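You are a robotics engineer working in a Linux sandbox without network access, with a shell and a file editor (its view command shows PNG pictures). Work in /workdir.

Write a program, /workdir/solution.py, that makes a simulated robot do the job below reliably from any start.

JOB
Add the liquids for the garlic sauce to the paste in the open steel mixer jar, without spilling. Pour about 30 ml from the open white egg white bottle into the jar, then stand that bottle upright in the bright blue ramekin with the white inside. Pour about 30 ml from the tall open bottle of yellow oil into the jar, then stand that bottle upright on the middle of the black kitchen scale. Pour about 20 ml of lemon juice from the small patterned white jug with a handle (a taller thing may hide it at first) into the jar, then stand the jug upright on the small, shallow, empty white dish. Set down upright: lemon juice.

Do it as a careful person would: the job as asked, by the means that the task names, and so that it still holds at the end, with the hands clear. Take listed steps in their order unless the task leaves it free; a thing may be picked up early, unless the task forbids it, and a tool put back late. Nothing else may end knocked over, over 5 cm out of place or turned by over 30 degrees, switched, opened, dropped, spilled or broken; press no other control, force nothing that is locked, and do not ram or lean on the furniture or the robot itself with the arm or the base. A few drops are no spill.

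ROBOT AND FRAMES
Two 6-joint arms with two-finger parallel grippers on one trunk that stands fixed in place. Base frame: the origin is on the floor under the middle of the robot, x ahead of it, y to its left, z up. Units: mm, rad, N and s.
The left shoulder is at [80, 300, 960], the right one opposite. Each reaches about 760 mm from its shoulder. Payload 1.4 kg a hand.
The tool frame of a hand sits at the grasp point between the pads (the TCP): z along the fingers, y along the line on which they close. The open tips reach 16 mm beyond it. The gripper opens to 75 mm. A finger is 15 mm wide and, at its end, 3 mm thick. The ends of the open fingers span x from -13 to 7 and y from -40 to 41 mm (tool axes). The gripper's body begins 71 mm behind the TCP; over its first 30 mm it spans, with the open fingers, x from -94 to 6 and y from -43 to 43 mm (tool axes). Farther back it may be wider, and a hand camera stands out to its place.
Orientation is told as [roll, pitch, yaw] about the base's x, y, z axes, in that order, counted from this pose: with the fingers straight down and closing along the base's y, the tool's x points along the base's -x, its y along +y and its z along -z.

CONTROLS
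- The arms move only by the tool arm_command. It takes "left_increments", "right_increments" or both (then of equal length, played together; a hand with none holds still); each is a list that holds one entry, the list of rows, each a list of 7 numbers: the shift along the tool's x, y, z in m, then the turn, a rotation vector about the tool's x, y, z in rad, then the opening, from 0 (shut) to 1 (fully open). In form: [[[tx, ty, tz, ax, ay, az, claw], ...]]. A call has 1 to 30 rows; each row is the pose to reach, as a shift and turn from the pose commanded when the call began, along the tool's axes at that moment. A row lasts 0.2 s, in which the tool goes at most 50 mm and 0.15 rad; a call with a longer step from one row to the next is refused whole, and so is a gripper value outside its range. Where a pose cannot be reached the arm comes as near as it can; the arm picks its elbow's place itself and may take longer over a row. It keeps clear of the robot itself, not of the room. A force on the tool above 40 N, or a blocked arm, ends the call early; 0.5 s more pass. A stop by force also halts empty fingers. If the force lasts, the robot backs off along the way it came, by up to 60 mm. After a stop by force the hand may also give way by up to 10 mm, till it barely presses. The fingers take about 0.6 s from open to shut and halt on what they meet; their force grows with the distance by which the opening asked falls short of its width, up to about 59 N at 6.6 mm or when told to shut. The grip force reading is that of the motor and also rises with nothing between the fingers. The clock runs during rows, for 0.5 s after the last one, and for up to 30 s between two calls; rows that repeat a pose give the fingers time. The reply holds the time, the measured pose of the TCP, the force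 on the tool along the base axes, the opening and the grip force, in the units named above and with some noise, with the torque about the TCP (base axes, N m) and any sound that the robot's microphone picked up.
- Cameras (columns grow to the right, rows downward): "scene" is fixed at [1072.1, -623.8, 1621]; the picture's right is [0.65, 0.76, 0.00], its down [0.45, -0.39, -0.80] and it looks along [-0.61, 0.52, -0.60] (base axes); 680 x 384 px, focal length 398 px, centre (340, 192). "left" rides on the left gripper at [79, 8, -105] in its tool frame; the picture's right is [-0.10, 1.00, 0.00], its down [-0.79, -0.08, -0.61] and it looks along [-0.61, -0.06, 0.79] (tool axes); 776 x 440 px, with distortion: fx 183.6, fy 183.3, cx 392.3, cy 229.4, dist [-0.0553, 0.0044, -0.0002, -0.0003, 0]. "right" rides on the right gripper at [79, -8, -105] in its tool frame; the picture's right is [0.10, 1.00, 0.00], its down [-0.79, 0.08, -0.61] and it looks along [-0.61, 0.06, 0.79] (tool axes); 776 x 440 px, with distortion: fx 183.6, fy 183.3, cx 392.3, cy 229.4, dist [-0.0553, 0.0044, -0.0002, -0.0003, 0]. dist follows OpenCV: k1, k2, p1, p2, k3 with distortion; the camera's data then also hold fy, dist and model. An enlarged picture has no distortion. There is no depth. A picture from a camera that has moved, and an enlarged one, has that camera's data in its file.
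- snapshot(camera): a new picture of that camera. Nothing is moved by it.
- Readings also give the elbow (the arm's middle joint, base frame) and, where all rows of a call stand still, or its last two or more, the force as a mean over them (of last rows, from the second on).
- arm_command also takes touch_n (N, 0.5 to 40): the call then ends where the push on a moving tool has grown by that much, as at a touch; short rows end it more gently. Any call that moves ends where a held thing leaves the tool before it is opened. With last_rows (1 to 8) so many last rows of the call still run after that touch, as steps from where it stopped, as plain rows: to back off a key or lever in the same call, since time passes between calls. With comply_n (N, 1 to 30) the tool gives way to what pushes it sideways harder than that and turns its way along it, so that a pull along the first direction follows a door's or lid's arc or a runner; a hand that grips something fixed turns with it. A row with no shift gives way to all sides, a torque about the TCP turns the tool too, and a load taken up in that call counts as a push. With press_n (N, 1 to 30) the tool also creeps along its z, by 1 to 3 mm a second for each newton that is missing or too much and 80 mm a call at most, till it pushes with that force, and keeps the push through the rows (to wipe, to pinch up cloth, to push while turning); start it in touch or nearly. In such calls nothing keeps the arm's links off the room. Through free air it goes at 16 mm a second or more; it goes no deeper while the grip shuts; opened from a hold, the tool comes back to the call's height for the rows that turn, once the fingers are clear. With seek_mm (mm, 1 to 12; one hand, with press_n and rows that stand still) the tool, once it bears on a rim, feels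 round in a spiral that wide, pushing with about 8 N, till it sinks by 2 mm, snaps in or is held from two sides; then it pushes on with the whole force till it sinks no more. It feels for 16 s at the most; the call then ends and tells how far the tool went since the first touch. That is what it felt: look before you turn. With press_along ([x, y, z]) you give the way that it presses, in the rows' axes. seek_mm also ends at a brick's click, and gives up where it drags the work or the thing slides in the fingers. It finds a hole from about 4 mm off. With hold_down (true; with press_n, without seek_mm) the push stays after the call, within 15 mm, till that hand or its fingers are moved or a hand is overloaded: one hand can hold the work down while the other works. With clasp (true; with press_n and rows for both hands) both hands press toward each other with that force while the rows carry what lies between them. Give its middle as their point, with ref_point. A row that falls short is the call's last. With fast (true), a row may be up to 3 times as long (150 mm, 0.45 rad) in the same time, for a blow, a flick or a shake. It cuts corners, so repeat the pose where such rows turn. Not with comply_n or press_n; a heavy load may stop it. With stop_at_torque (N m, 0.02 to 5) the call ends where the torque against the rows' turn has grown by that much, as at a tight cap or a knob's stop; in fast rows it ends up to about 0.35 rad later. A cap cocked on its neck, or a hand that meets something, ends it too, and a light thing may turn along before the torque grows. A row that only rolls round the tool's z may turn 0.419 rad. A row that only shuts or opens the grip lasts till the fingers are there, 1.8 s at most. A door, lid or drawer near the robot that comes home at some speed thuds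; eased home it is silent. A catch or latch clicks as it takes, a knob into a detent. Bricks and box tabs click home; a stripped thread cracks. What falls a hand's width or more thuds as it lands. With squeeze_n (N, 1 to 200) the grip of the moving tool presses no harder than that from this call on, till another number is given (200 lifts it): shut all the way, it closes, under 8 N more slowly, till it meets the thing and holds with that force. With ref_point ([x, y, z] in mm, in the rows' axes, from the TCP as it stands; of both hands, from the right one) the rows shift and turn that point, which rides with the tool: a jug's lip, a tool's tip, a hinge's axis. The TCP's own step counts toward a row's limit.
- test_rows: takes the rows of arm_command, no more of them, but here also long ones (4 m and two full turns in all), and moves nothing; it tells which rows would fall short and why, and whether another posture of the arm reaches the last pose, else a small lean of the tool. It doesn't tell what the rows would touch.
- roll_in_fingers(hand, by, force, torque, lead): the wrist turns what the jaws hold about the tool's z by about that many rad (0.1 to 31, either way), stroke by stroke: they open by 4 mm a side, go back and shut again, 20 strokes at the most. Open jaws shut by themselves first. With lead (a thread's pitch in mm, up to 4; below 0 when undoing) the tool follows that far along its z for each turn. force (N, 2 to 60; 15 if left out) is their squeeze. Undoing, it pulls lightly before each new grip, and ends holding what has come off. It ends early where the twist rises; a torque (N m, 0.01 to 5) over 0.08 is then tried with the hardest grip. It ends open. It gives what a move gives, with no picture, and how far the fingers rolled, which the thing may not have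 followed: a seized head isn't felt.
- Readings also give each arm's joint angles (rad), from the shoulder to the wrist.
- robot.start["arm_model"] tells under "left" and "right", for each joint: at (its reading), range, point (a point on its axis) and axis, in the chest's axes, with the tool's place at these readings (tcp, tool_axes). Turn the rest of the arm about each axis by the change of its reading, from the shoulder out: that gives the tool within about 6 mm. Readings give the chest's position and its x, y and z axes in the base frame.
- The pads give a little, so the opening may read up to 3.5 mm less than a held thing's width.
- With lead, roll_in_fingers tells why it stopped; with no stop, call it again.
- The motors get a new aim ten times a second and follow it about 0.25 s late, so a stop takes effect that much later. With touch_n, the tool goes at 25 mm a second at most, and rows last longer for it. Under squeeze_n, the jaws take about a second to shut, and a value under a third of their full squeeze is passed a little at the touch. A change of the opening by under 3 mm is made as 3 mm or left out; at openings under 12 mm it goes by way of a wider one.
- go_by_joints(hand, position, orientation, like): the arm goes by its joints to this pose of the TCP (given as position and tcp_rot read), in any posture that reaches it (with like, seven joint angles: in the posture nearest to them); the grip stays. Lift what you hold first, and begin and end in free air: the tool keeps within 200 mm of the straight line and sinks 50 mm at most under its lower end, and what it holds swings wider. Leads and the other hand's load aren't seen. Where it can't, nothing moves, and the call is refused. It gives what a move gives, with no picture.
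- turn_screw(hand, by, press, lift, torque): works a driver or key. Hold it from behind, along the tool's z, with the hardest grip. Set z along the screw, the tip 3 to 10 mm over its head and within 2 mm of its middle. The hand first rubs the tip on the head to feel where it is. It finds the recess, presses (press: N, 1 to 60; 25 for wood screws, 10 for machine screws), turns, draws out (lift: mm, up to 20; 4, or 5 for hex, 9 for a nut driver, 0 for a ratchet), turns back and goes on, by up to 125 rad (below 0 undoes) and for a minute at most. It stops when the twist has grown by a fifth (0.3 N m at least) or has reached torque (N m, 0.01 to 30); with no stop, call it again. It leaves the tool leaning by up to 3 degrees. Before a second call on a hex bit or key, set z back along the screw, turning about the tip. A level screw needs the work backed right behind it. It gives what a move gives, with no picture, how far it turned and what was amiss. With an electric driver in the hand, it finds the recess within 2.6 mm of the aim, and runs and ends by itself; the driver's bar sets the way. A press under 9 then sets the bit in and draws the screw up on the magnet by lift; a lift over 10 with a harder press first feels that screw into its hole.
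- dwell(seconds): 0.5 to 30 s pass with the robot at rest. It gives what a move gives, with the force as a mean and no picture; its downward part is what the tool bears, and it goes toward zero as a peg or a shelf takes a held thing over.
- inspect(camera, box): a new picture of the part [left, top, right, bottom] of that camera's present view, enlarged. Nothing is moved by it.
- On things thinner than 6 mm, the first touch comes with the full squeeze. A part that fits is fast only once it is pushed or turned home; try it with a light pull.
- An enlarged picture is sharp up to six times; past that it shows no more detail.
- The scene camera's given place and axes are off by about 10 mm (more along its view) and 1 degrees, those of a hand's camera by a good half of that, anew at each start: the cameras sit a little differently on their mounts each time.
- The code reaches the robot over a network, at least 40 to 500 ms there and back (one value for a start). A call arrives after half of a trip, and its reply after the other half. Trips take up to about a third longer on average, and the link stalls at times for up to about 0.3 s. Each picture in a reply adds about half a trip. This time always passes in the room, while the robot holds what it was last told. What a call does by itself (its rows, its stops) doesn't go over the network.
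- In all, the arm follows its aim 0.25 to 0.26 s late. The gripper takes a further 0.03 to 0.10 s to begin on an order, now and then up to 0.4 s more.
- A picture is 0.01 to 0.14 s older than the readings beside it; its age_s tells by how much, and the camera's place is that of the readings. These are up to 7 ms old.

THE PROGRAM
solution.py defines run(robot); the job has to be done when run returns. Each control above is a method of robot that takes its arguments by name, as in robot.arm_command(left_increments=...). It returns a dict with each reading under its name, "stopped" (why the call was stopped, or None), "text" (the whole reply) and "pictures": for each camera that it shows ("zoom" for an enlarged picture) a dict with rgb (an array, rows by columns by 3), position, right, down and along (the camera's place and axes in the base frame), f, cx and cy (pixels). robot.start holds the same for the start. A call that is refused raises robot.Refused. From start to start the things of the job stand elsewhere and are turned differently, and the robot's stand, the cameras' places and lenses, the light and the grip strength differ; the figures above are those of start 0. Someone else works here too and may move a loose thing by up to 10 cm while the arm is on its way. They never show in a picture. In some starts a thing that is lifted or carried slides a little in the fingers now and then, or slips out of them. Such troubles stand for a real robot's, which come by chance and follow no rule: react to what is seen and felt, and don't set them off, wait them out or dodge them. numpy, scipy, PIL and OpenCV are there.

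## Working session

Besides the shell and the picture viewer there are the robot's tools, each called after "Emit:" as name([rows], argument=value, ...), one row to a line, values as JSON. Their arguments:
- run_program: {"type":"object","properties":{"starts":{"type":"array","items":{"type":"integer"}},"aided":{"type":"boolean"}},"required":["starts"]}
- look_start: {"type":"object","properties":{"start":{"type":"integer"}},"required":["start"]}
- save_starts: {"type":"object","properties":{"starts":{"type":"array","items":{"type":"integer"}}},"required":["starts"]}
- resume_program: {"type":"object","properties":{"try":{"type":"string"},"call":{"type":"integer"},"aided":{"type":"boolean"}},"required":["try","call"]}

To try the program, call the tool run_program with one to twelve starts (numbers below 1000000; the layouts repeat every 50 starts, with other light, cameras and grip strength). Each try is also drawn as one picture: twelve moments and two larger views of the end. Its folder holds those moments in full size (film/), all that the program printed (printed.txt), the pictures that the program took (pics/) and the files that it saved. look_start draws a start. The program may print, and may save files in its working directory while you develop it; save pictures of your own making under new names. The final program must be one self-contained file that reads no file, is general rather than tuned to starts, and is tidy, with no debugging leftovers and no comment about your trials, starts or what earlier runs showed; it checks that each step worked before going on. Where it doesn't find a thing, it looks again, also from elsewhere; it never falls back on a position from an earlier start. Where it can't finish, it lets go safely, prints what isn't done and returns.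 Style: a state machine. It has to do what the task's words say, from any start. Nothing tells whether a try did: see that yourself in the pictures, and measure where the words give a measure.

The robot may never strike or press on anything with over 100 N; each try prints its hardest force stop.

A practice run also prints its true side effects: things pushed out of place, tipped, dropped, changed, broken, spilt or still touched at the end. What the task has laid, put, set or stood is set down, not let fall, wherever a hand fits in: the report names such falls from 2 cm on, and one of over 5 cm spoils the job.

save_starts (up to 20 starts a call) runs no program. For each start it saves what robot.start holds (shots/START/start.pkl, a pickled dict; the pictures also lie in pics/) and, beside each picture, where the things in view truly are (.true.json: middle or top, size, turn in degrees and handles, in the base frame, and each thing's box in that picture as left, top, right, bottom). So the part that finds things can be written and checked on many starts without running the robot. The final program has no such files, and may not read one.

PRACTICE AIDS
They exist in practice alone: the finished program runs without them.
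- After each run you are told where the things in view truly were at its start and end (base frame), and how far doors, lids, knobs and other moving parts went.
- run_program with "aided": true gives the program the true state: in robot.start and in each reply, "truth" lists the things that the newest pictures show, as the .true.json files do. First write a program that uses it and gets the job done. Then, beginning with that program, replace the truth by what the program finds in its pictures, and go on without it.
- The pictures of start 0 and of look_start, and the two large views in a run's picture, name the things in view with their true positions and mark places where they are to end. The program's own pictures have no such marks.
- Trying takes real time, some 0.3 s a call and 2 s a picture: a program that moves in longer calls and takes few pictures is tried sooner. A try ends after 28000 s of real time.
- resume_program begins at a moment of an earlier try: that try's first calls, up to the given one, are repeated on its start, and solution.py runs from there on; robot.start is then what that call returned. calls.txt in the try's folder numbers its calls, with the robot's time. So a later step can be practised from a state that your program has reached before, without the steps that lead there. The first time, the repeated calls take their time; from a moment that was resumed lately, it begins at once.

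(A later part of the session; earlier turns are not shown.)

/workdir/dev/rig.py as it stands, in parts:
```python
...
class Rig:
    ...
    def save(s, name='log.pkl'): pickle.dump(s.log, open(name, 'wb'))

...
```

```bash
cd /workdir; cat src/60_plan.py; cat dev/expt.py dev/harness.py dev/weighed.py
```

```text
# ---------------------------------------------------------------- planning

AMPLE = 35.0
STANDOFF = 85.0
OVERSHOOT = 26.0    # how far the open fingers go past the jug to turn its handle away


@dataclass
class Liquid:
    """How much is wanted of a liquid, and how it runs. Amounts are in ml."""

    dose: float
    filling: float      # roughly, in its vessel
    head: float         # what stands over the lip when 1 ml/s runs
    power: float        # how steeply the flow grows with that
    delay: float        # seconds till the stream answers a tilt
    shown: float        # the share of the flow that its pictures show
    pouring_head: float     # what is to stand over the lip while it is poured
    smear: float        # the length in mm over which its stream looks the same


@dataclass
class Vessel:
    """How a vessel is gripped and poured, and where it ends. Angles are in degrees."""

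    label: str
    goal: str
    weight: float       # roughly, in N
    grips: tuple        # height of the grip and dip of the fingers, the best first
    highest_grip: float
    ahead: float        # how far its axis stands beyond the grasp point
    lip: tuple          # radius and height of its rim
    lead: float         # how far the lip goes past the jar's middle
    gap: float          # how high it should stay over the jar's rim where it would hide its own stream
    asides: tuple       # angles between the fingers and the way it tips, the best first
    crossing: float     # what it costs to tip it toward the arm's own side, where it hides the jar
    dry_tilt: float     # up to here nothing runs out
    steepest: float
    wall: float
    liquid: Liquid


VESSELS = {
    'egg': Vessel('egg white bottle', 'ramekin', 1.8, ((79, 20), (84, 15), (73, 25), (70, 31), (70, 38)), 95, 3,
                  (13, 138), -12, 20, (70, 60, 80, 50, 90), 20, 52, 96, 1.5, Liquid(30, 170, 2.2, 1.1, 0.2, 0.7, 6.5, 0.9)),
    'oil': Vessel('oil bottle', 'scale', 2.6, ((92, 16), (88, 23), (98, 10), (80, 31), (72, 39)), 130, 0,
                  (12, 218), -12, 20, (80, 70, 90, 60), 25, 62, 96, 1.5, Liquid(30, 215, 7, 1.8, 0.3, 0.6, 12, 0.45)),
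    'jug': Vessel('lemon juice jug', 'dish', 1.5, ((65, 23), (64, 28), (67, 20), (64, 35), (64, 43)), 76, 5,
                  (23, 80), 6, 45, (45, 53, 61, 69, 77, 85), 2, 47, 86, 2.5, Liquid(20, 70, 2.5, 1.5, 0.25, 1.3, 4.5, 0.45)),
}
# Where a vessel's foot rests on each of the goals, in the goal's frame.
SEATS = {'ramekin': (0, 0, 8), 'scale': (17, 0, 18), 'dish': (0, 0, 8)}


def raised(T, height):
    return shift(0, 0, height) @ T


def drawn_back(T, distance):
    return T @ shift(0, 0, -distance)


def inward(arm, T):
    return unit((arm_base(arm.hand) - T[:3, 3]) * [1, 1, 0])


def lift_off(arm, T, goal):
    """The poses that lift a thing off the counter, or out of its goal."""
    if np.linalg.norm(T[:2, 3] - goal.pose[:2, 3]) < 45:
        return [raised(T, 50)]
    return [raised(T, 10), shift(35 * Z + 10 * inward(arm, T)) @ T]


class Space:
    """Tells how much room an arm has, with a given thing in its hand, among the things and the other arm."""

    def __init__(self, rig, arm, but=(), held=None, in_hand=None, opening=FULL_OPENING, also=()):
        self.arm, self.held, self.in_hand, self.opening = arm, held, in_hand, opening
        stands = [arm_base(hand) + circle(55, z) for hand in SIDE for z in range(-100, 51, 15)]
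        parts = [part for thing in rig.world.others(held, *but) for part in thing.parts()]
        self.obstacles = cKDTree(np.vstack([*stands, *parts, *rig.other(arm).parts(), *also]))
        self.hand = np.vstack(hand_parts(arm.hand, opening))
        self.load = apply(in_hand, np.vstack(held.shape.parts)[::2]) if held else np.zeros((0, 3))

    def distance(self, points):
        return self.obstacles.query(points, distance_upper_bound=AMPLE + 45)[0].min(-1)

    def room(self, poses):
        """The least gap at each pose, up to AMPLE; below 0 where the arm can't take the pose."""
        q, spare = self.arm.joints(poses)
        if spare.min() < -0.03:
            return np.minimum(spare * 100, -1)
        links = self.arm.calibration.chain(self.arm.hand, q)[1]
        forearm = np.linspace(links[:, 1], links[:, 2], 8, axis=1)
        hand = apply(poses, self.hand)
        gaps = [self.distance(np.concatenate([hand, apply(poses, self.load)], 1)), hand[..., 2].min(1) - COUNTER + 12,
                self.distance(np.concatenate([forearm, links[:, 3:]], 1)) - 38, 16 + spare * 200]
        return np.minimum(np.min(gaps, 0), AMPLE)

    def room_along(self, poses):
        return self.room(densely(poses)).min()

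    def route(self, start, goal):
        """The poses to go through: straight if there is room, else rising and drawing in on the way."""
        def aside(T, rise, draw):
            return shift(Z * max(0, rise - T[2, 3]) + draw * inward(self.arm, T)) @ T

        ends = self.room(np.array([start, goal]))
        options = [] if self.held else [[start, *self.arm.swing_to(self.arm.joints(goal)[0])]]
        for rise in 0, *np.arange(min(start[2, 3], goal[2, 3]) + 50, 1330, 50):
            for draw_start, draw_goal in (0, 0), (90, 0), (0, 90), (90, 90):
                options.append([start, aside(start, rise, 0), aside(start, rise, draw_start),
                                aside(goal, rise, draw_goal), aside(goal, rise, 0), goal])
                options.append([start, aside(start, rise, draw_start), aside(goal, rise, draw_goal), goal])
        options.sort(key=lambda poses: np.linalg.norm(np.diff(np.array(poses)[:, :3, 3], axis=0), axis=1).sum())
        best = -np.inf, None
        for poses in options:
            path = densely(poses)
            apart = [np.linalg.norm(path[:, :3, 3] - T[:3, 3], axis=1) for T in (start, goal)]
            wanted = np.minimum(np.minimum(*(room - 3 + 0.08 * far for room, far in zip(ends, apart))), 25)
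            room = self.room(path)
            if (room >= wanted).all() and room.min() > 0:
                return poses[1:]
            best = max(best, (room.min() + 0.1 * (room - wanted).min(), poses), key=lambda pair: pair[0])
        return best[1][1:] if best[0] > 9 else None


class Pour:
    """One way to tip a held vessel over the jar: toward a bearing, over the place of its rim that lies at spin."""

    def __init__(self, space, jar, bearing, spin, nearer, gap):
        self.space, self.jar, self.vessel = space, jar, VESSELS[space.held.name]
        self.bearing, self.spin, self.nearer, self.gap = bearing, spin, nearer, gap
        self.lip = polar(self.vessel.lip[0], spin, self.vessel.lip[1])

    def tools(self, tilts):
        """The tool's poses at these tilts: the lip comes over the jar before anything can run, as low as clears its rim."""
        space, rim, tilts = self.space, self.jar.pose[:3, 3] + Z * self.jar.shape.height, np.asarray(tilts, float)
        short = self.nearer + 130 * np.maximum(1 - tilts / self.vessel.dry_tilt, 0)
        lip = rim + polar(self.vessel.lead, self.bearing) + short[:, None] * inward(space.arm, self.jar.pose)
        axes = rot(Z, self.bearing) @ rot(Y, tilts * DEG) @ rot(Z, -self.spin)
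        T = pose(axes, lip - axes @ self.lip) @ inv(space.in_hand)
        points = apply(T, np.vstack([space.hand, space.load])) - rim
        beyond = np.clip(np.hypot(points[..., 0], points[..., 1]) - self.jar.shape.radius - 18, 0, 70)
        T[:, 2, 3] += (self.gap - points[..., 2] - beyond).max(1)
        return T

    def tool(self, tilt):
        return self.tools([tilt])[0]

    def stream_gap(self, hand):
        """How far the falling liquid passes from a tree of points on the hand."""
        fall = np.arange(0, 120, 3.0)[:, None]
        axes = rot(Y, np.linspace(self.vessel.steepest - 24, self.vessel.steepest - 6, 3) * DEG) @ rot(Z, -self.spin)
        stream = np.vstack([throw * np.sqrt(fall) * X - fall * Z for throw in (0, 2.5)]) @ axes + self.lip
        return hand.query(apply(self.space.in_hand, stream.reshape(-1, 3)))[0].min()

    def parts(self, tilt):
        """Points on the arm and the vessel at this tilt."""
        arm, T = self.space.arm, self.tool(tilt)
        vessel = [apply(T @ self.space.in_hand, part) for part in self.space.held.shape.parts]
        return arm.calibration.arm_parts(arm.hand, arm.joints(T)[0], 60) + vessel

    def lip_at(self, T):
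        return apply(T @ self.space.in_hand, self.lip)


def looking_from(arm, eye, target):
    """The tool's pose at which its camera is at eye and has the target in the clear, under the fingers."""
    sight = unit(target - eye)
    axes = heading(azimuth(sight), math.asin(-sight[2]) + 3 * DEG)
    return pose(axes, eye - axes @ arm.calibration.mount[arm.hand][:3, 3])


def watching_pose(rig, arm, pour, tried):
    """Where the free hand sees most of the stream against the jar's inside, away from the poses already tried."""
    vessel, rim = pour.vessel, pour.jar.pose[:3, 3] + Z * pour.jar.shape.height
    swept = [part for tilt in np.linspace(vessel.dry_tilt, vessel.steepest - 4, 5) for part in pour.parts(tilt)]
    space = Space(rig, arm, also=swept + pour.parts(0) + pour.parts(vessel.dry_tilt / 2))
    in_the_way = cKDTree(np.vstack(swept + [part for thing in rig.world.others(pour.space.held, pour.jar) for part in thing.parts()]))
    stream = np.r_[pour.lip_at(pour.tool(vessel.steepest - 14))[:2], rim[2]] + np.arange(-64, 45, 4)[:, None] * Z
    homeward = azimuth(arm_base(arm.hand) - rim)
    best = -np.inf, None
    for swing, rise, distance in itertools.product(np.arange(-50, 51, 10) * DEG, np.array([18, 26, 34, 42]) * DEG, (300, 360, 420)):
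        eye = rim + distance * polar(math.cos(rise), homeward + swing, math.sin(rise))
        T, rays = looking_from(arm, eye, rim), unit(eye - stream)
        in_mouth = np.linalg.norm(stream + rays * (rim[2] - stream[:, 2:]) / rays[:, 2:] - rim, axis=1) < 60
        sight_lines = stream[:, None] + rays[:, None] * np.arange(-60, 260, 8)[:, None]
        seen = 4 * np.count_nonzero(in_mouth & (in_the_way.query(sight_lines, distance_upper_bound=20)[0].min(1) > 19))
        room = space.room(T[None])[0]
        cost = 0.02 * distance + 4 * abs(swing) + sum(12 for other in tried if np.linalg.norm(other[:3, 3] - T[:3, 3]) < 90)
        best = max(best, (room - 40 * (room < 18) + 0.7 * min(seen, 48) - cost, T), key=lambda pair: pair[0])
        if best[1] is T:  # dev
            watching_pose.last = f'w{seen}/{swing / DEG:.0f}/{rise / DEG:.0f}/{distance}/r{room:.0f}'  # dev
    return best[1]


def handle_bearing(thing):
    return azimuth(-thing.pose[:3, 0])


def best_pour(space, jar):
    """The best way to pour and its merit."""
    vessel, hand = VESSELS[space.held.name], space.arm.hand
    tilts = np.r_[0, vessel.dry_tilt / 2, np.linspace(vessel.dry_tilt, vessel.steepest, 5)]
    fingers = cKDTree(np.vstack(hand_parts(hand, space.opening, 4)))
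    ahead = azimuth(inv(space.in_hand)[:3, 2])
    outward = azimuth(jar.pose[:3, 3] - arm_base(hand))
    options = []
    for side, aside in itertools.product((1, -1), vessel.asides):
        spin = ahead + side * aside * DEG
        if not space.held.shape.tubes or abs(wrap(spin - math.pi)) > 50 * DEG:
            wetting = 0.6 * max(0, 18 - Pour(space, jar, 0, spin, 0, 0).stream_gap(fingers)) + 0.2 * abs(aside - vessel.asides[0])
            crossing = side * SIDE[hand] > 0
            wanted_gap = vessel.gap if crossing or aside > 65 else 20
            for swing, nearer, gap in itertools.product(np.arange(-45, 46, 15) * DEG, (0, 15, 26, 36, 44), (20, 14, 33, 45)):
                cost = wetting + 4 * abs(swing) + vessel.crossing * crossing + 0.003 * nearer ** 2 + 0.2 * abs(gap - wanted_gap)
                options.append((cost, Pour(space, jar, outward + side * (math.pi / 2 + swing), spin, nearer, gap)))
    best = -np.inf, None
    for cost, pour in sorted(options, key=lambda option: option[0]):
        if 20 - cost > best[0] and space.arm.joints(pour.tool(vessel.dry_tilt))[1] > 0:
            poses = pour.tools(tilts)
            room, load = space.room(poses).min(), apply(poses, space.load) - jar.pose[:3, 3]
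            behind = np.max(load[..., 0] - 60, where=load[..., 2] < jar.shape.height + 45, initial=0)
            best = max(best, (min(room, 20) - cost - 0.08 * behind - 30 * (room < 8), pour), key=lambda pair: pair[0])
    return best


def seat_of(goal):
    return apply(goal.pose, SEATS[goal.name])


def best_placing(rig, arm, thing, in_hand, goal):
    """The best pose of the vessel on its goal and its merit."""
    carrying = Space(rig, arm, (goal,), thing, in_hand, 60)
    leaving = Space(rig, arm, (thing, goal))
    seat = seat_of(goal)
    outward = azimuth(seat - arm_base(arm.hand))
    best = -np.inf, None
    for swing in sorted(np.arange(-80, 81, 10) * DEG, key=abs):
        if AMPLE - 8 * abs(swing) > best[0]:
            stand = pose(rot(Z, outward + swing - azimuth(inv(in_hand)[:3, 2])), seat)
            T = stand @ inv(in_hand)
            room = min(carrying.room_along([raised(T, 80), T]), leaving.room_along([T, drawn_back(T, 65)]))
            best = max(best, (room - 8 * abs(swing), stand), key=lambda pair: pair[0])
    return best


def pushed_handle(thing, bearing, overshoot):
    """The jug's pose once the open fingers have gone this far past it, and by what angle they have turned its handle."""
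    off = wrap(handle_bearing(thing) - bearing)
    push = abs(off) - (58 - 0.6 * overshoot) * DEG
    if not thing.shape.tubes or push < 0 or abs(off) > 160 * DEG:
        return thing.pose, 0.0
    return shift(polar(7 * push, bearing)) @ thing.pose @ pose(rot(Z, -np.sign(off) * push)), push


def best_grip(rig, arm, thing, errand):
    """The best grip for what is left of the errand with a vessel, as (merit, bearing, height, dip)."""
    vessel, things = VESSELS[thing.name], rig.world.things
    space = Space(rig, arm, (thing,))
    outward = azimuth(thing.pose[:3, 3] - arm_base(arm.hand))
    options = []
    for rank, (height, dip) in enumerate(vessel.grips):
        for swing in np.arange(-70, 71, 5) * DEG:
            T = grip_pose(thing, outward + swing, height, dip)
            turned, push = pushed_handle(thing, outward + swing, OVERSHOOT / 2)
            path = [drawn_back(T, STANDOFF), T, shift(turned[:3, 3] - thing.pose[:3, 3]) @ T, *lift_off(arm, T, things[vessel.goal])]
            room = min(space.room_along(path), 24)
            cost = 6 * abs(swing) + 9 * push + 50 * (push > 75 * DEG) + 30 * (room < 6)
            options.append((room - cost, rank, (outward + swing, height, dip), inv(T) @ pose(turned[:3, :3], thing.pose[:3, 3])))
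    best = -np.inf, 0.0, 0.0, 0.0
    for rank in range(len(vessel.grips)):
        merit, _, grip, in_hand = max((option for option in options if option[1] == rank), key=lambda option: option[0])
        if merit - rank > best[0]:
            carrying = Space(rig, arm, (), thing, in_hand, 2 * thing.shape.radius_at(grip[1]))
            pouring = best_pour(carrying, things['jar'])[0] if 'pour' in errand else 20
            placing = best_placing(rig, arm, thing, in_hand, things[vessel.goal])[0]
            best = max(best, (merit - rank + pouring - 20 + min(placing - 20, 0), *grip))
    return best


def grip_pose(thing, bearing, height, dip):
    return pose(heading(bearing, dip * DEG), thing.pose[:3, 3] + polar(-VESSELS[thing.name].ahead, bearing, height))


"""Pour experiments with weighing (development only)."""
from harness import *
def read_scale(job,name):
    rig,arm,sc=job.rig,job.arm,job.things['scale']
    d=apply(sc.pose,[-85,0,18]); job.travel(arm,looking_from(arm,d+[-175,0,130],d+[0,0,45]))
    wide=rig.picture(arm.hand); m=job.world.spot(sc,wide); P=m.pose if m.score>LIKELY else sc.pose
    v=rig.enlarged(wide,wide.pixels(apply(P,block((-102,-68),(-36,36),(18,18.1)))))
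    g=np.stack(np.meshgrid(np.arange(-66,-106,-.5),np.arange(38,-38,-.5),[18],indexing='ij'),-1)[:,:,0]
    cv2.imwrite(f'{name}.png',remap(v.rgb,v.pixels(apply(P,g)))[...,::-1])
class Expt(Traced):
    which='egg'; cycles=3
    def survey(self):
        n=super().survey()
        VESSELS['egg'].goal=VESSELS['jug'].goal='scale'
        self.errands={k:[] for k in VESSELS}; self.errands[self.which]=['place']
        if self.which=='jug': VESSELS['oil'].goal='dish'; self.errands['oil']=['place']
        self.estimates=[]
        return n
    def look_over(self):
        views=self.scene_views()+[self.rig.picture(hand) for hand in SIDE]
        for k in {self.thing.name,'jar','scale'}:
            if self.things[k] is not self.arm.held and self.things[k].pose is not None: self.world.stays(self.things[k],views)
    def release(self):
        n=super().release()
        if self.thing.name!=self.which or self.errand: return n
        read_scale(self,f'w{self.weighings}'); self.weighings+=1
        self.estimates.append(round(self.poured[self.which],1)); self.poured[self.which]=0.0
        if self.weighings>self.cycles:
            self.troubles.append(('est',self.estimates[1:])); return None
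        self.errands[self.which]=['pour','place']
        return n
"""Development wrapper: logs every call, prints notes, compares with the truth."""
import sys, os, time, pickle, traceback
import sol
from sol import *
from util import true_pose, NAMES
np.set_printoptions(precision=1, suppress=True, linewidth=200)
START=int(os.getcwd().split('start')[-1]) if 'start' in os.getcwd() else 0
def fmt(w):
    if isinstance(w,(float,np.floating)): return f'{w:.2f}'
    if isinstance(w,list): return '['+' '.join(map(fmt,w))+']'
    return str(w)
class Logged:
    def __init__(s,robot):
        s.robot=robot; s.start=robot.start; s.log=[]; s.truth={}; s.Refused=robot.Refused; s.n=0; s.keep('start',{},robot.start)
    def keep(s,name,kw,r):
        for t in r.get('truth') or []: s.truth[t['name']]=t
        s.log.append(dict(name=name,kw=kw,r={k:(v if k!='pictures' else {c:{a:b for a,b in p.items() if a!='rgb'} for c,p in v.items()}) for k,v in r.items() if k!='text'}))
    def __getattr__(s,name):
        def call(**kw):
            r=getattr(s.robot,name)(**kw); s.n+=1; s.keep(name,kw,r)
            if r.get('stopped'): print(s.n,'   STOPPED',r['stopped'])
            for k in r:
                if 'out of reach' in k or 'short' in k: print(s.n,'   REACH',k[:40],str(r[k])[:90])
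            return r
        return call
def note_to(L):
    def note(*w): print(f'{L.n:3d}',' '.join(map(fmt,w)),flush=True)
    return note
def compare(job,L):
    known=[t for t in job.world.others() if NAMES.get(t.name) in L.truth]
    if not known: return
    E=np.array([difference(t.pose,true_pose(L.truth,t.name)) for t in known]); m=np.median(E[:,:2],0)
    print('   vs truth: shift',m,' '.join(f'{t.name}{e[:2]-m}'+(f'{e[5]/DEG:.0f}d' if t.shape.turnable else '') for t,e in zip(known,E)),'missing',[t.name for t in job.things.values() if t.pose is None])
class Traced(Job):
    last=None; troubles=()
    def __init__(self,L):
        super().__init__(L); self.L=L; self.extra=[]; self.troubles=[]; self.weighings=0
    def enter(self,state):
        if state.__name__!=self.last: self.note('STATE',state.__name__,self.rig.time)
        if self.last=='survey': compare(self,self.L)
        self.last=state.__name__
    def trace(self):
        e=sys.exc_info()[1]; self.troubles.append(f'{self.L.n} {self.last}: {str(e)[:70]}')
        if not isinstance(e,Failed): traceback.print_exc(file=sys.stdout)
    def record(self,kind,flow=None):
        rig,w,d=self.rig,self.watch,self.dose; tilt=lean(self.thing.pose)/DEG
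        e=dict(kind=kind,name=self.thing.name,n=self.L.n,cycle=self.weighings,t=rig.time,began=rig.began,pause=rig.pause,tilt=tilt,hand=self.arm.hand)
        if kind=='ready':
            v=w.gauge.view; e.update(kind='gauge',pose=v.pose,focal=v.focal,centre=v.centre,lip=w.gauge.lip,jar=shift(w.offset)@self.things['jar'].pose)
        if kind=='shot':
            v,parts=w.last
            e.update(age=v.age,vessel=self.thing.pose.copy(),lip=self.way.lip_at(self.arm.tool)+w.offset,pose=v.pose,focal=v.focal,centre=v.centre,weight=self.arm.weight,q=self.arm.q,parts=[p.astype(np.float32) for p in parts],flow=flow)
            self.note('   t',rig.time,'cmd',self.tilt,'tilt',tilt,'flow',flow,'model',d.mean(d.flow),'poured',d.mean(d.poured),'fill',d.mean(d.filling),'rows',w.gauge.rows)
        self.extra.append(e)
def main(robot,cls=Traced):
    out=sys.stdout; sys.stdout=open('notes.txt','w',1); L=Logged(robot); t0=time.time(); World.note=staticmethod(note_to(L))
    job=cls(L)
    try: job.run()
    except BaseException as e: traceback.print_exc(file=sys.stdout); print('ERROR',repr(e)[:200],file=out)
    pickle.dump(dict(log=L.log,errors=job.world.calibration.errors,extra=job.extra),open('log.pkl','wb'))
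    import resource; print('sim',job.rig.time,'real',round(time.time()-t0),'MB',resource.getrusage(0).ru_maxrss//1024,'poured',{k:round(v) for k,v in job.poured.items()},'left',[k for k,v in job.errands.items() if v],job.troubles,file=out); sys.stdout=out
E,O,J=1.03,0.92,1.03
TRUE={k:round(v,1) for k,v in {'020_start3_0':12/J,'020_start3_1':19/J,'022_start3_0':3/J,'020_start51_0':35/E,'020_start51_1':33/E,'022_start2_0':31/O,'022_start2_1':27/O,'022_start2_2':29/O,
}.items()}
```

```bash
cd /workdir; python3 - <<'E'
from PIL import Image
import glob
ims=[]
for r in ['023_start101','023_start53','023_start11']:
    fs=sorted(glob.glob(f'runs/{r}/w*.png'))
    print(r,fs,[Image.open(f).size for f in fs])
    ims.append([Image.open(f).resize((340,192)) for f in fs])
W=Image.new('RGB',(340*4,192*3))
for i,row in enumerate(ims):
    for j,im in enumerate(row): W.paste(im,(340*j,192*i))
W.save('pics/a.png')
E
```

```text
023_start101 ['runs/023_start101/w0.png', 'runs/023_start101/w1.png', 'runs/023_start101/w2.png', 'runs/023_start101/w3.png'] [(152, 80), (152, 80), (152, 80), (152, 80)]
023_start53 ['runs/023_start53/w0.png', 'runs/023_start53/w1.png', 'runs/023_start53/w2.png', 'runs/023_start53/w3.png'] [(152, 80), (152, 80), (152, 80), (152, 80)]
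023_start11 ['runs/023_start11/w0.png'] [(152, 80)]
```

View /workdir/pics/a.png

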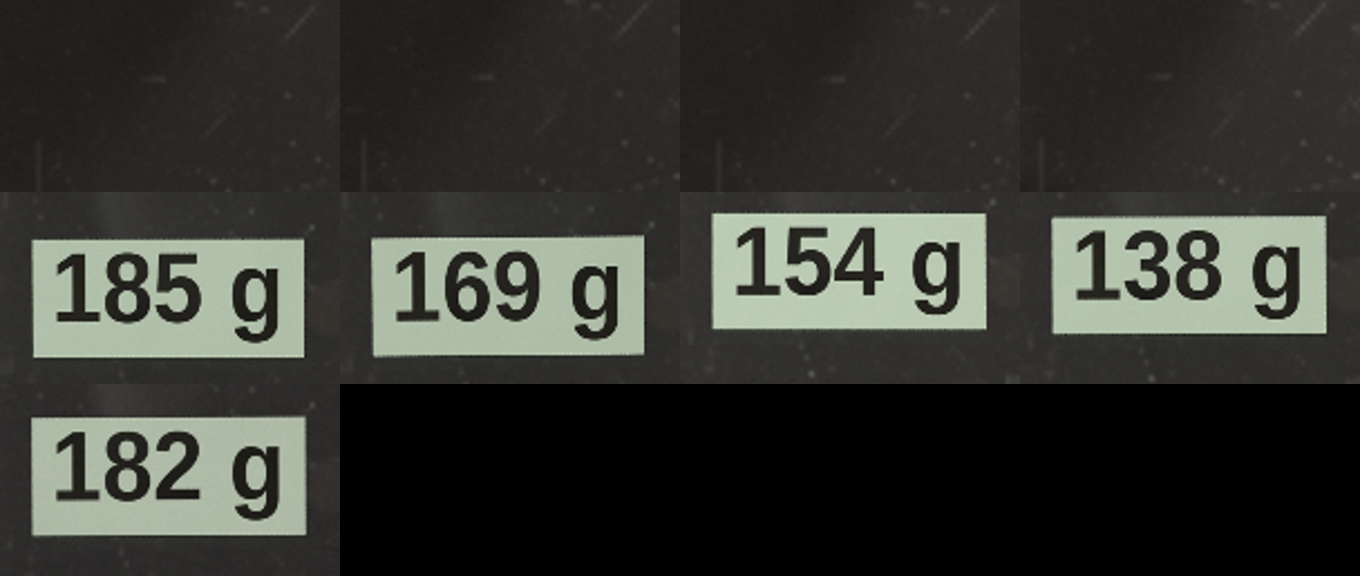

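```bash
cd /workdir; grep -v "^ *[0-9]*    t " runs/023_start101/notes.txt | head -70; cat src/40_world.py; cat src/20_shapes.py
```

```text
  0 STATE survey 0.00
 20 find jar 3.88 [0.66 0.28 0.26 0.67 0.59 0.58 0.63 0.65 0.57 0.67 0.65 0.66 0.62 0.55 0.68 0.44]
 20 find oil 2.47 [0.51 0.32 0.49 0.50 0.63 0.64 0.67 0.39 0.53 0.55 0.61 0.58 0.59 0.61]
 20 find egg 2.96 [0.53 0.62 0.69 0.51 0.64 0.65 0.59 0.61 0.69 0.65]
 20 find ramekin 3.84 [0.73 0.74 0.84 0.37 0.40 0.69 0.76 0.79 0.79 0.67 0.74 0.44]
 20 find scale 0.60 [0.54 0.31 0.33 0.41 0.41 0.48 0.33 0.23]
 20 find dish 2.95 [0.71 0.72 0.76 0.81 0.83 0.92 0.73 0.71]
 20 find jug 2.53 [0.62 0.54 0.69 0.68 0.70 0.65 0.71 0.62 0.50 0.64]
 20 STATE choose 20.10
   vs truth: shift [4.1 3.6] egg[-0.   0.8] oil[ 0.2 -0.7] jug[ 0.1 -0.8]-0d jar[-0.  -0.3]-1d ramekin[-0.2  0. ] dish[0.  0.3] scale[24.2 26.2]90d missing []
 20 STATE approach 20.10
 25 stays egg 1.21 [0.64 0.59 0.60 0.51] [1.00 1.00 1.00 1.00]
 25 stays jar 1.42 [0.59 0.61 0.63 0.56 0.65] [0.43 1.00 1.00 0.91 1.00]
 25 stays scale 0.44 [0.56 0.48 0.42 0.41] [0.35 0.71 0.66 0.83]
 25 grip 24.00 right 51.33 79 20
 27 sight egg 0.49 1.00 [ 3.   3.4  2.7 -0.2  0.1  0. ]
 29 sight egg 0.58 1.00 [-0.5 -0.7  1.5 -0.1  0.1  0. ]
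 30 STATE reach_in 59.20
 31 sight egg 0.62 1.00 [-0.5  0.   2.1  0.   0.2  0. ]
 33 sight egg 0.62 1.00 [ 0.9 -1.9 -1.6  0.1  0.2 -0. ]
 35 sight egg 0.58 0.97 [ 0.3 -1.1  0.1 -0.   0.5 -0. ]
 38 STATE close 67.20
 39 closed 53.80
 40 sight egg 0.52 0.95 [-3.7  0.3 -0.5 -0.2  0.8  0. ]
 40 first 0.52 0.96 [-1.7 -0.2  0.4 -1.   2.   0. ]
 40 STATE lift 68.90
 42 held 0.59 0.65 0.94 [ 2.   2.4  0.8  1.2 -1.   0. ] 1.89 53.80
 42 STATE choose 71.80
 42 STATE carry_to_goal 71.80
 47 stays jar 1.01 [0.59 0.61 0.63 0.50 0.58] [0.43 1.00 1.00 0.37 0.36]
 47 stays scale 0.28 [0.57 0.48 0.38] [0.35 0.71 0.37]
 48 held 0.59 0.65 0.94 [ 2.   2.4  0.8  1.1 -1.   0. ] 1.89 53.80
 48 placing 32.79
 50 sight scale 0.78 0.26 [ 5.3 -4.8  0.   0.1 -0.   0.6]
 52 sight scale 0.53 0.52 [ 0.9  1.9  0.7 -0.  -0.   0.1]
 53 STATE set_down 83.50
 54 held 0.36 0.60 0.94 [ 6.4 -0.1 -0.7 -0.2 -4.7  0. ] 2.01 53.60
 54 SLID [ 0.4  0.2 80.8]
 54 sight scale 0.45 0.55 [ 1.1 -2.9  0.7  0.3  0.1 -0.4]
 56 over [ 0.2 -0.9  4.8 -0.1 -0.  -0.4]
 58 down [ 1.6 -0.1 -0.3 -0.1 -0.5  0.2] [0.1 0.  0.2 0.3 0.3 0.2]
 58 STATE release 89.50
 61 sight egg 0.58 0.98 [ 3.3  2.2 -0.  -0.1  0.   0. ]
 61 sight scale 0.35 0.86 [-3.8  2.3  0.5  0.5  0.3 -0.1]
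 64 stays scale 0.16 [0.48 0.24 0.36] [0.59 0.48 0.86]
 64 find scale 0.16 [0.23 0.32 0.72]
 64 seated [ 3.3  2.2 -0. ] 0.11
 67 STATE choose 96.90
 67 STATE approach 96.90
 73 stays egg 0.68 [0.65 0.50 0.56] [0.55 1.00 0.99]
 73 stays jar 1.45 [0.59 0.61 0.63 0.60 0.63] [0.43 1.00 1.00 1.00 1.00]
 73 stays scale 0.28 [0.57 0.49 0.24 0.37] [0.35 0.58 0.47 0.76]
 73 find scale 0.13 [0.18 0.33 0.70]
 73 grip 22.42 right -0.96 79 20
 75 sight egg 0.59 0.99 [-0.1  0.7  0.2 -0.2 -0.1  0. ]
 76 STATE reach_in 106.60
 77 sight egg 0.59 0.99 [ 0.3  0.7  0.4  0.  -0.1  0. ]
 80 sight egg 0.61 0.98 [ 0.2 -1.8  0.9 -0.  -0.2  0. ]
 82 sight egg 0.60 0.95 [-0.7 -0.6 -0.6 -0.1  0.2  0. ]
 82 STATE close 112.30
 83 closed 53.60
 84 sight egg 0.59 0.92 [ 0.  -1.3  0.1  0.3  0.3 -0. ]
 84 first 0.59 0.91 [-0.3  0.8 -0.1  0.3  0.5 -0. ]
 84 STATE lift 114.30
 86 held 0.63 0.64 0.95 [-0.5  0.1 -0.1  0.   0.2  0. ] 1.53 53.60
 86 STATE choose 117.30
 86 STATE carry_to_jar 117.30
 91 stays jar 1.30 [0.59 0.61 0.63 0.59 0.56] [0.43 1.00 1.00 1.00 0.70]
 91 stays scale 0.37 [0.56 0.49 0.31 0.58] [0.35 0.57 0.65 0.43]
 91 pour 18.19 106.40 0 20 aside 70.00
# ---------------------------------------------------------------- calibration and what stands where

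# An arm's errors: six joint offsets, a shift, and its camera's shift and turn on the mount.
ARM_SPREAD = np.r_[np.array([0.7, 0.5, 1.0, 2.5, 2.2, 3.5]) * DEG, [15] * 3, [5] * 3, [0.7 * DEG] * 3]
SCENE_SPREAD = np.r_[[12] * 3, [1.2 * DEG] * 3]
# Scores of a fit that may be, and that surely is, the thing.
LIKELY, SURE = 0.33, 0.42


def joint_angles(readings, hand):
    return np.delete(readings[hand + '_joint angles'], 2)


class Calibration:
    """What the readings miss: the errors of each arm and of the scene camera."""

    def __init__(self, start):
        self.errors = {'left': np.zeros(15), 'right': np.zeros(15), 'scene': np.zeros(6)}
        self.home = {hand: joint_angles(start, hand) for hand in SIDE}
        self.mount = {hand: inv(forward(hand, self.home[hand])) @ View(start['pictures'][hand], hand, {}).told for hand in SIDE}

    def chain(self, hand, q):
        T, links = chain(hand, q + self.errors[hand][:6])
        return shift(self.errors[hand][6:9]) @ T, links + self.errors[hand][6:9]

    def tool(self, hand, q):
        return self.chain(hand, q)[0]

    def joints(self, hand, T):
        """The readings at which the tool truly is at T, and the angle that they leave to the nearest limit."""
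        q, spare = inverse(hand, shift(-self.errors[hand][6:9]) @ T)
        q = q - self.errors[hand][:6]
        return q, np.minimum(spare, np.minimum(inverse(hand, forward(hand, q))[1], room_in_range(q)))

    def camera_in_hand(self, hand):
        return nudged(self.mount[hand], self.errors[hand][9:])

    def camera(self, view):
        if view.camera == 'scene':
            return nudged(view.told, self.errors['scene'])
        return self.tool(view.camera, view.postures[view.camera][0]) @ self.camera_in_hand(view.camera)

    def arm_parts(self, hand, q, opening):
        T, links = self.chain(hand, q)
        return [apply(T, part) for part in hand_parts(hand, opening)] + link_parts(links)

    def robot_parts(self, view):
        parts = [part for hand, posture in view.postures.items() for part in self.arm_parts(hand, *posture)]
        return [part for part in parts if np.linalg.norm(part - view.eye, axis=1).min() > 25]

    def take_bearings(self, view):
        """Measure how a wide view lies to the room's lines, and where it has its own fingers."""
        view.pose = self.camera(view)
        if view.camera != 'scene':
            q, opening = view.postures[view.camera]
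            match = fit(view, finger_outline(opening), self.tool(view.camera, q), np.r_[6, 6, 6, [DEG] * 3], 14)
            view.fingers = match.local[:3, 3] if match.score > 0.55 else None
        view.screen(self.robot_parts(view))
        axes, information = level_with_room(view, (4 if view.camera == 'scene' else 11) * DEG)
        view.level = axes, weight_of(information, [0.2 * DEG] * 3)

    def adjust(self, views, things):
        """Solve for all errors and the things' places at once."""
        def misfit(x):
            self.errors = dict(left=x[:15], right=x[15:30], scene=x[30:36])
            for view in views:
                view.pose = self.camera(view)
            rows = [x[:36] / np.r_[ARM_SPREAD, ARM_SPREAD, SCENE_SPREAD]]
            rows += [(self.tool(hand, q) - forward(hand, q))[:3, 3] / 5 for hand, q in self.home.items()]
            measured = [view.level[1] @ turn_of(view.pose[:3, :3] @ view.level[0].T) for view in views if view.level]
            measured += [(inv(self.camera_in_hand(view.camera))[:3, 3] - view.fingers) / 0.8
                         for view in views if view.fingers is not None]
            for thing, place in zip(things, x[36:].reshape(-1, 3)):
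                measured += list(thing.misfit(place))
            return np.concatenate(rows + [damped(row) for row in measured])

        start = np.concatenate([*self.errors.values(), *(thing.place for thing in things)])
        scale = np.r_[ARM_SPREAD, ARM_SPREAD, SCENE_SPREAD, [10, 10, 0.1] * len(things)]
        x = least_squares(misfit, start, x_scale=scale, ftol=1e-3, max_nfev=20).x
        misfit(x)
        for thing, place in zip(things, x[36:].reshape(-1, 3)):
            thing.pose = standing(place)


def damped(error):
    """An error in standard deviations, scaled so that a gross one weighs little."""
    size = (error ** 2).sum(-1, keepdims=True) / 16 + 1e-9
    return error * np.sqrt(np.log1p(size) / size)


def standing(place):
    return pose(rot(Z, place[2]), [place[0], place[1], COUNTER])


class Thing:
    def __init__(self, name):
        self.name, self.shape = name, SHAPES[name]
        self.pose, self.matches = None, []

    @property
    def place(self):
        return np.r_[self.pose[:2, 3], azimuth(self.pose[:3, 0])]

    def parts(self):
        return [apply(self.pose, part) for part in self.shape.parts]

    def misfit(self, place):
        errors = difference(np.array([match.pose for match in self.matches]), standing(place))
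        return np.einsum('nij,nj->ni', [match.weight for match in self.matches], errors)

    def settle(self, matches):
        """Stand the thing where these matches have it."""
        self.matches = matches
        self.pose = max(matches, key=lambda match: match.score * match.seen).pose
        self.pose = standing(least_squares(lambda place: damped(self.misfit(place)).ravel(), self.place, x_scale=[10, 10, 0.1]).x)


def evidence(shape, matches):
    return sum((match.score - 0.28) * match.seen + 0.2 * min(colour_support(match.view, shape, match.pose[None, :3, 3])[0], 0)
               for match in matches)


class World:
    """The things found so far, and the means to find them."""

    def __init__(self, start):
        self.calibration = Calibration(start)
        self.things = {name: Thing(name) for name in SHAPES}

    def others(self, *but):
        return [thing for thing in self.things.values() if thing.pose is not None and thing not in but]

    def screen(self, views, thing):
        parts = [part for other in self.others(thing) for part in other.parts()]
        for view in views:
            view.screen(parts + self.calibration.robot_parts(view))

    def candidates(self, thing, views, allowed, blur):
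        spread = (ROUGHLY if blur > 1 else CLOSELY) + (0 if thing.shape.round else TURNING)
        for starts in likely_poses(views, thing.shape, allowed, blur, 5):
            matches = [fit(view, thing.shape, start, spread, turned_part=not thing.shape.round) for view, start in zip(views, starts)]
            yield [match for match in matches if match.seen > 0.25]

    def find(self, thing, views, blur=1, near=None, least=0.55):
        """Search the counter, or the part of it near a place, for a thing."""
        self.screen(views, thing)
        allowed = np.ones(WORKTOP.shape[:2], bool) if near is None else np.linalg.norm(WORKTOP - near, axis=2) < 135
        for other in self.others(thing):
            if other.pose[2, 3] < COUNTER + 25:
                allowed &= np.linalg.norm(WORKTOP[..., :2] - other.pose[:2, 3], axis=2) > 0.7 * (other.shape.span + thing.shape.span)
        matches = max(self.candidates(thing, views, allowed, blur), key=lambda matches: evidence(thing.shape, matches))
        self.note('find', thing.name, evidence(thing.shape, matches), [match.score for match in matches])
        if evidence(thing.shape, matches) < least or max(match.score for match in matches) < SURE:
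            return False
        thing.settle([match for match in matches if match.score > LIKELY])
        return True

    def note(self, *words):  # dev
        pass  # dev

    def spot(self, thing, view, spread=NEARBY, reach=10):
        """Fit a thing in one view, close to where it is thought to be."""
        self.screen([view], thing)
        return fit(view, thing.shape, thing.pose, spread + thing.shape.turnable * TURNING, reach)

    def stays(self, thing, views):
        """Whether a thing is where it was, as far as these views tell. If they show it nearby, it is put there."""
        matches = [match for match in (self.spot(thing, view) for view in views) if match.seen > 0.25]
        self.note('stays', thing.name, evidence(thing.shape, matches), [match.score for match in matches], [match.seen for match in matches])
        if sum((match.score - SURE) * match.seen for match in matches) >= 0:
            return True
        before = thing.pose[:3, 3]
        if not self.find(thing, views, near=before, least=max(0.22, evidence(thing.shape, matches) + 0.1)):
            return max(match.score for match in matches) > LIKELY
        self.refine(thing, views)
        return np.linalg.norm(thing.pose[:2, 3] - before[:2]) < 10

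    def refine(self, thing, views):
        """Fit a found thing anew, with its turn."""
        self.screen(views, thing)
        start, shape = thing.pose, thing.shape
        if shape.turnable:
            angles = np.arange(0, 360, 6 if shape.round else 180) * DEG
            centres = {match.view: match.pose[:3, 3] for match in thing.matches}
            support = sum(turn_support(view, shape, pose(start[:3, :3], centres.get(view, start[:3, 3])), angles) for view in views)
            start = start @ pose(rot(Z, angles[np.argmax(support)]))
        matches = [fit(view, shape, start, CLOSELY + shape.turnable * TURNING, 7) for view in views]
        matches = [match for match in matches if match.seen > 0.25 and match.score > LIKELY]
        if matches:
            thing.settle(matches)


# ---------------------------------------------------------------- shapes of the things

# A cue is the change of (lightness, redness, yellowness) across an edge, or on a line against both its sides.
ANY, DARKER, LIGHTER, WHITER = (0, 0, 0), (-1, 0, 0), (1, 0, 0), (0.3, 0.3, 0.9)
BLUER, TEAL, YELLOW, BROWN = (-0.3, -0.3, -0.9), (-0.5, -1.0, -0.5), (0, 0.5, 1.0), (-0.7, 0.7, 0.4)


def circle(radius, z, step=9.0):
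    return polar(radius, np.linspace(0, 2 * math.pi, max(8, round(2 * math.pi * radius / step)), endpoint=False), z)


def block(*spans, step=14.0):
    """Points on the faces of a box."""
    grid = np.stack(np.meshgrid(*[np.linspace(a, b, 2 + int((b - a) / step)) for a, b in spans]), -1).reshape(-1, 3)
    return grid[np.any((grid == grid.min(0)) | (grid == grid.max(0)), axis=1)]


class Shape:
    """The outline of a thing in its own frame, z up from the middle of its foot.

    wall:    (radius, z) from foot to top, for a round thing
    outline: (lowest z, highest z, cue) of the stretches of the wall that show as a silhouette
    rings:   (radius, z, cue, width); width 0 is an edge, its cue holding on the side of the thing's middle
    wires:   (polyline, cue, width) fixed in the thing; an edge's cue holds on its left, seen from above
    tubes:   (polyline, radius, cue), such as a handle
    paint:   (colour, radius, z) of surfaces that face a camera
    body:    points on the surface, for a thing that is not round
    """

    def __init__(self, wall, outline=(), rings=(), wires=(), tubes=(), paint=(), body=None):
        self.wall = np.array(wall, float)
        self.outline, self.rings, self.wires, self.tubes, self.paint = outline, rings, wires, tubes, paint
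        self.radius, self.height = self.wall.max(0)
        self.round, self.turnable = body is None, len(wires) + len(tubes) > 0
        if self.round:
            body = np.vstack([circle(r, z) for r, z in [self.wall[0], *along(self.wall, 9)[0], self.wall[-1]]])
        self.span = np.abs(body[:, :2]).max()
        self.parts = [body] + [(along(line, 7)[0][:, None] + radius * np.r_[np.eye(3), -np.eye(3)]).reshape(-1, 3)
                               for line, radius, _ in tubes]

    def radius_at(self, z):
        return np.interp(z, self.wall[:, 1], self.wall[:, 0])

    def hides(self, points, eye, margin=-0.8):
        """Whether the lines from these points to the eye pass through the body."""
        ray = unit(eye - points)
        level = np.maximum(np.hypot(ray[:, 0], ray[:, 1]), 0.2)
        nearest = -(points[:, :2] * ray[:, :2]).sum(1) / level ** 2
        run = nearest[:, None] + np.linspace(-1, 1, 13) * self.radius / level[:, None]
        run = np.clip(run, 2.0, np.linalg.norm(eye - points, axis=1)[:, None])
        x, y, z = np.moveaxis(points[:, None] + run[..., None] * ray[:, None], -1, 0)
        return ((z > -margin) & (z < self.height + margin) & (np.hypot(x, y) < self.radius_at(z) + margin)).any(1)

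    def round_edges(self, eye, step):
        bearing = azimuth(eye)
        wall, slope = along(self.wall, step)
        for low, high, cue in self.outline:
            keep = (wall[:, 1] > low) & (wall[:, 1] < high) & (slope[:, 1] > 0.3)
            (r, z), (dr, dz) = wall[keep].T, slope[keep].T
            cosine = (r + dr / dz * (eye[2] - z)) / max(math.hypot(*eye[:2]), 1.0)
            r, z, dr, dz, cosine = (a[np.abs(cosine) < 0.95] for a in (r, z, dr, dz, cosine))
            for angle in bearing + np.arccos(cosine), bearing - np.arccos(cosine):
                yield polar(r, angle, z), polar(dr, angle, dz), polar(-dz, angle, dr), cue, 0
        for r, z, cue, width in self.rings:
            angle = bearing + np.linspace(0, 2 * math.pi, max(12, round(2 * math.pi * r / step)), endpoint=False)
            points = polar(r, angle, z)
            inward = polar(-0.2, angle, 1.0 if z < self.height / 2 else -1.0) if z < self.height - 4 else polar(-1.0, angle)
            yield points, polar(1.0, angle + math.pi / 2), inward, cue, width

    def turned_edges(self, eye, step):
        for line, cue, width in self.wires:
            points, direction = along(line, step)
            yield points, direction, np.cross(Z, direction), cue, width
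        for line, radius, cue in self.tubes:
            points, direction = along(line, step)
            aside = unit(np.cross(direction, eye - points))
            for sign in 1, -1:
                yield points + sign * radius * aside, direction, -sign * aside, cue, 0

    def edges(self, eye, step, round_part=True, turned_part=True):
        """Rows of [point, direction, inward direction, cue, width] for the edges that an eye there sees."""
        parts = [*(self.round_edges(eye, step) if round_part else ()),
                 *(self.turned_edges(eye, step) if turned_part else ())]
        rows = np.vstack([np.c_[p, d, i, np.tile([*cue, width], (len(p), 1))] for p, d, i, cue, width in parts])
        return rows[~self.hides(rows[:, :3], eye)]


def rounded_rectangle(half_x, half_y, corner, z):
    angle = np.linspace(0, math.pi / 2, 5)
    arcs = [polar(corner, angle + k * math.pi / 2, z) + [sx * (half_x - corner), sy * (half_y - corner), 0]
            for k, (sx, sy) in enumerate([(1, 1), (-1, 1), (-1, -1), (1, -1)])]
    return np.vstack(arcs + [arcs[0][:1]])


def upright_curve(points):
    return [(x, 0, z) for x, z in points]


def spout(radius):
    angle = np.linspace(-0.5, 0.5, 9)
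    return polar(radius + 7.0 * np.exp(-(angle / 0.36) ** 2), angle, 79.5)


# The jug's spout points along its x, the jar's handle too; the scale's display lies toward its -x.
SHAPES = {
    'egg': Shape(
        [(25.5, 0), (28.2, 5), (28.2, 93), (26.5, 99), (15, 119), (15, 138)], [(4, 118, ANY), (124, 138, ANY)],
        [(26, 0.5, ANY, 0), (28.2, 21.4, TEAL, 2), (28.2, 78, TEAL, 2), (16.8, 121.5, TEAL, 3), (14.7, 138, ANY, 0)],
        paint=[('white', 28, 10), ('white', 28, 87), ('white', 21, 109), ('white', 15, 131)]),
    'oil': Shape(
        [(28, 0), (30.8, 6), (30.8, 138), (13.5, 192), (13.5, 218)], [(4, 190, ANY)],
        [(28.5, 0.5, ANY, 0), (31, 44.6, BROWN, 2.5), (31, 110, BROWN, 2.5), (15.2, 201, YELLOW, 3)],
        paint=[('yellow', 30.8, 20), ('yellow', 30.8, 33)]),
    'jug': Shape(
        [(22, 0), (23, 3), (28.7, 22), (29.8, 29), (28.8, 38), (24.9, 55), (23.7, 64), (24.4, 80)], [(2, 70, ANY)],
        [(22.2, 0.5, ANY, 0), (23.5, 79.5, LIGHTER, 2.5)], [(spout(23.5), LIGHTER, 2.5)],
        [(upright_curve([(-28, 66.5), (-38, 69.5), (-50, 65), (-57.5, 54), (-56, 44), (-48, 33), (-38, 23), (-32, 21)]), 4.1, ANY)],
        [('white', 27, 16), ('white', 28, 40), ('white', 23.5, 64)]),
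    'jar': Shape(
        [(52.8, 0), (52.8, 18), (55.3, 19), (55.3, 42), (57.5, 45), (59.7, 60), (70, 165), (80, 168), (80, 171)],
        [(1, 41, DARKER), (46, 160, ANY)],
        [(53, 0, DARKER, 0), (56, 42.6, LIGHTER, 0), (80, 169, ANY, 0), (71.5, 171, ANY, 0)],
        tubes=[(upright_curve([(100, 60), (103, 158)]), 9.0, DARKER), (upright_curve([(78, 156), (96, 156)]), 8.0, DARKER)],
        paint=[('black', 53.5, 10), ('black', 56, 30)]),
    'ramekin': Shape(
        [(42.2, 0), (43.5, 38), (45, 40), (45, 44), (42.7, 46)], [(1, 44, BLUER)],
        [(42, 0, BLUER, 0), (42.7, 46, WHITER, 0)],
        paint=[('blue', 42.5, 10), ('blue', 43.5, 34)]),
    'dish': Shape(
        [(30, 0), (32, 3), (42, 10), (46.5, 20), (47.3, 25), (46, 26)], [(8, 25, ANY)],
        [(47.3, 25, ANY, 0), (42.3, 10.3, ANY, 0)],
        paint=[('white', 0, 10), ('white', 18, 12), ('white', -25, 12)]),
    'scale': Shape(
        [(1, 0), (1, 17)],
        wires=[(rounded_rectangle(110, 85, 18, 17), DARKER, 0),
               (rounded_rectangle(12.7, 30.5, 1, 18) - 85.3 * X, LIGHTER, 0)],
        paint=[('black', r, 18) for r in (-60, -30, 0, 40, 70)], body=block((-110, 110), (-85, 85), (17, 19))),
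}
```

```bash
cd /workdir; cat src/35_search.py; ls runs/023_start101 runs/023_start101/pics | head -40
```

```text
# ---------------------------------------------------------------- searching the counter

# Tones against the counter's own: their mean, their spread, and how much finding them speaks for a thing.
COLOURS = {'white': ((-0.2, 0, 0), (0.45, 0.07, 0.12), 0.0), 'black': ((-1.25, 0.02, 0), (0.45, 0.08, 0.13), 0.7),
           'yellow': ((-0.5, 0.09, 0.42), (0.4, 0.09, 0.2), 0.7), 'blue': ((-0.95, -0.17, -0.42), (0.4, 0.13, 0.17), 0.7)}
CELL = 6.0
WORKTOP = np.stack(np.meshgrid(np.arange(270, 840, CELL), np.arange(-560, 560, CELL), [COUNTER], indexing='ij'), -1)[:, :, 0]
# How far a shape may be moved to fit a view: shifts in mm, turns in rad.
ROUGHLY = np.array([9, 9, 6, 0.4 * DEG, 0.4 * DEG, 0])
CLOSELY = np.array([4, 4, 2.5, 0.3 * DEG, 0.3 * DEG, 0])
NEARBY = np.array([6, 6, 2.5, 0.4 * DEG, 0.4 * DEG, 0])
IN_FINGERS = np.array([5, 5, 5, 3 * DEG, 3 * DEG, 0])
TURNING = np.array([0, 0, 0, 0, 0, 5 * DEG])


def counter_tone(view):
    if 'counter' not in view.kept:
        points = WORKTOP[::3, ::3].reshape(-1, 3)
        tones = view.sample(view.pixels(points), 1.0)[view.shows(points)]
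        view.kept['counter'] = np.median(tones[tones[:, 0] >= np.median(tones[:, 0])], 0) if len(tones) else np.array([5.4, 0, 0])
    return view.kept['counter']


def colour_support(view, shape, places):
    """Whether a view has the thing's colours where it would show them, standing at each of these places."""
    total = np.zeros(len(places))
    for colour, radius, z in shape.paint:
        points = places + polar(radius, azimuth(view.eye - places), z)
        uv, (mean, spread, worth) = view.pixels(points), COLOURS[colour]
        misfit = ((view.sample(uv, 1.4) - counter_tone(view) - mean) / spread) ** 2
        total += np.minimum(2 * np.exp(-0.25 * misfit.sum(1)) - 1.2, worth) * view.shows(points, uv)
    return total / len(shape.paint)


def prospect(view, shape, places, yaw):
    """How well a view's edges agree with the thing standing at each of these places."""
    score, R = np.zeros(len(places)), rot(Z, yaw)
    tiles = np.floor(places[:, :2] / 130) @ [100, 1]
    in_sight = view.shows(places + Z * shape.height / 4) | view.shows(places + Z * shape.height)
    for tile in np.unique(tiles[in_sight]):
        inside = (tiles == tile) & in_sight
        middle = places[inside].mean(0)
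        rows = shape.edges((view.eye - middle) @ R, (shape.span + shape.height / 3) / 6, turned_part=not shape.round)
        points = rows[:, :3] @ R.T
        normals = view.normals(middle + points, rows[:, 3:6] @ R.T, rows[:, 6:9] @ R.T)[1]
        tolerance = (3.0 if shape.round else 5.0) * view.pixels_per_mm(middle)
        score[inside] = view.edge_support(places[inside, None] + points, normals, tolerance).sum(1) / max(len(rows), 1)
    return score


def turn_support(view, shape, T, angles):
    """How well a view agrees with the thing's handle, spout or display at each of these turns."""
    blocks = []
    for k, turned in enumerate(T @ pose(rot(Z, angles))):
        rows = shape.edges(apply(inv(turned), view.eye), 4.0, round_part=False)
        vectors = (rows[:, :9].reshape(-1, 3, 3) @ turned[:3, :3].T).reshape(-1, 9)
        blocks.append(np.c_[vectors, rows[:, 9:], np.full(len(rows), k)])
    rows = np.vstack(blocks)
    rows[:, :3] += T[:3, 3]
    rows = rows[view.shows(rows[:, :3])]
    if not len(rows):
        return np.zeros(len(angles))
    scale = view.pixels_per_mm(T[:3, 3])
    uv, normals = view.normals(rows[:, :3], rows[:, 3:6], rows[:, 6:9])
    strength, place = edge_peaks(view, uv, normals, rows[:, 9:12], rows[:, 12] * scale, max(1.0, 1.3 * scale))
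    support = (strength * np.exp(-0.5 * (place / 1.3) ** 2)).max(1)
    return np.bincount(rows[:, 13].astype(int), support - 0.3, len(angles))


def likely_poses(views, shape, allowed, blur, count):
    """The best poses for a thing, each as a list with the pose within blur cells that each view likes best."""
    window = np.ones((2 * blur + 1,) * 2, np.uint8)
    colours = np.full((len(views),) + allowed.shape, -1, np.float32)
    colours[:, allowed] = [0.25 * colour_support(view, shape, WORKTOP[allowed]) for view in views]
    yaws = np.arange(1 if shape.round else 18) * 10 * DEG
    if not shape.round:
        allowed = allowed & (colours.sum(0) >= np.sort(colours.sum(0), None)[-1500])
    maps = np.repeat(colours[None], len(yaws), 0)
    maps[:, :, allowed] += [[prospect(view, shape, WORKTOP[allowed], yaw) for view in views] for yaw in yaws]
    total = np.array([sum(cv2.dilate(layer, window) + 0.3 * layer for layer in layers) for layers in maps])
    total[:, ~allowed] = -np.inf
    for _ in range(count):
        k, i, j = np.unravel_index(np.argmax(total), total.shape)
        near = np.s_[max(i - blur, 0):i + blur + 1, max(j - blur, 0):j + blur + 1]
        cells = WORKTOP[near].reshape(-1, 3)
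        cost = 0.004 * np.linalg.norm(cells - WORKTOP[i, j], axis=1)
        yield [pose(rot(Z, yaws[k]), cells[np.argmax(layer[near].ravel() - cost)]) for layer in maps[k]]
        total[:, np.linalg.norm(WORKTOP - WORKTOP[i, j], axis=2) < shape.span] = -np.inf


runs/023_start101:
calls.txt
film
film.png
log.pkl
notes.txt
pics
printed.txt
solution.py
w0.png
w1.png
w2.png
w3.png

runs/023_start101/pics:
000_left.json
000_left.png
000_right.json
000_right.png
000_scene.json
000_scene.png
003_left.json
003_left.png
004_zoom.json
004_zoom.png
005_right.json
005_right.png
007_zoom.json
007_zoom.png
008_zoom.json
008_zoom.png
009_zoom.json
009_zoom.png
010_zoom.json
010_zoom.png
013_left.json
013_left.png
014_zoom.json
014_zoom.png
015_right.json
```

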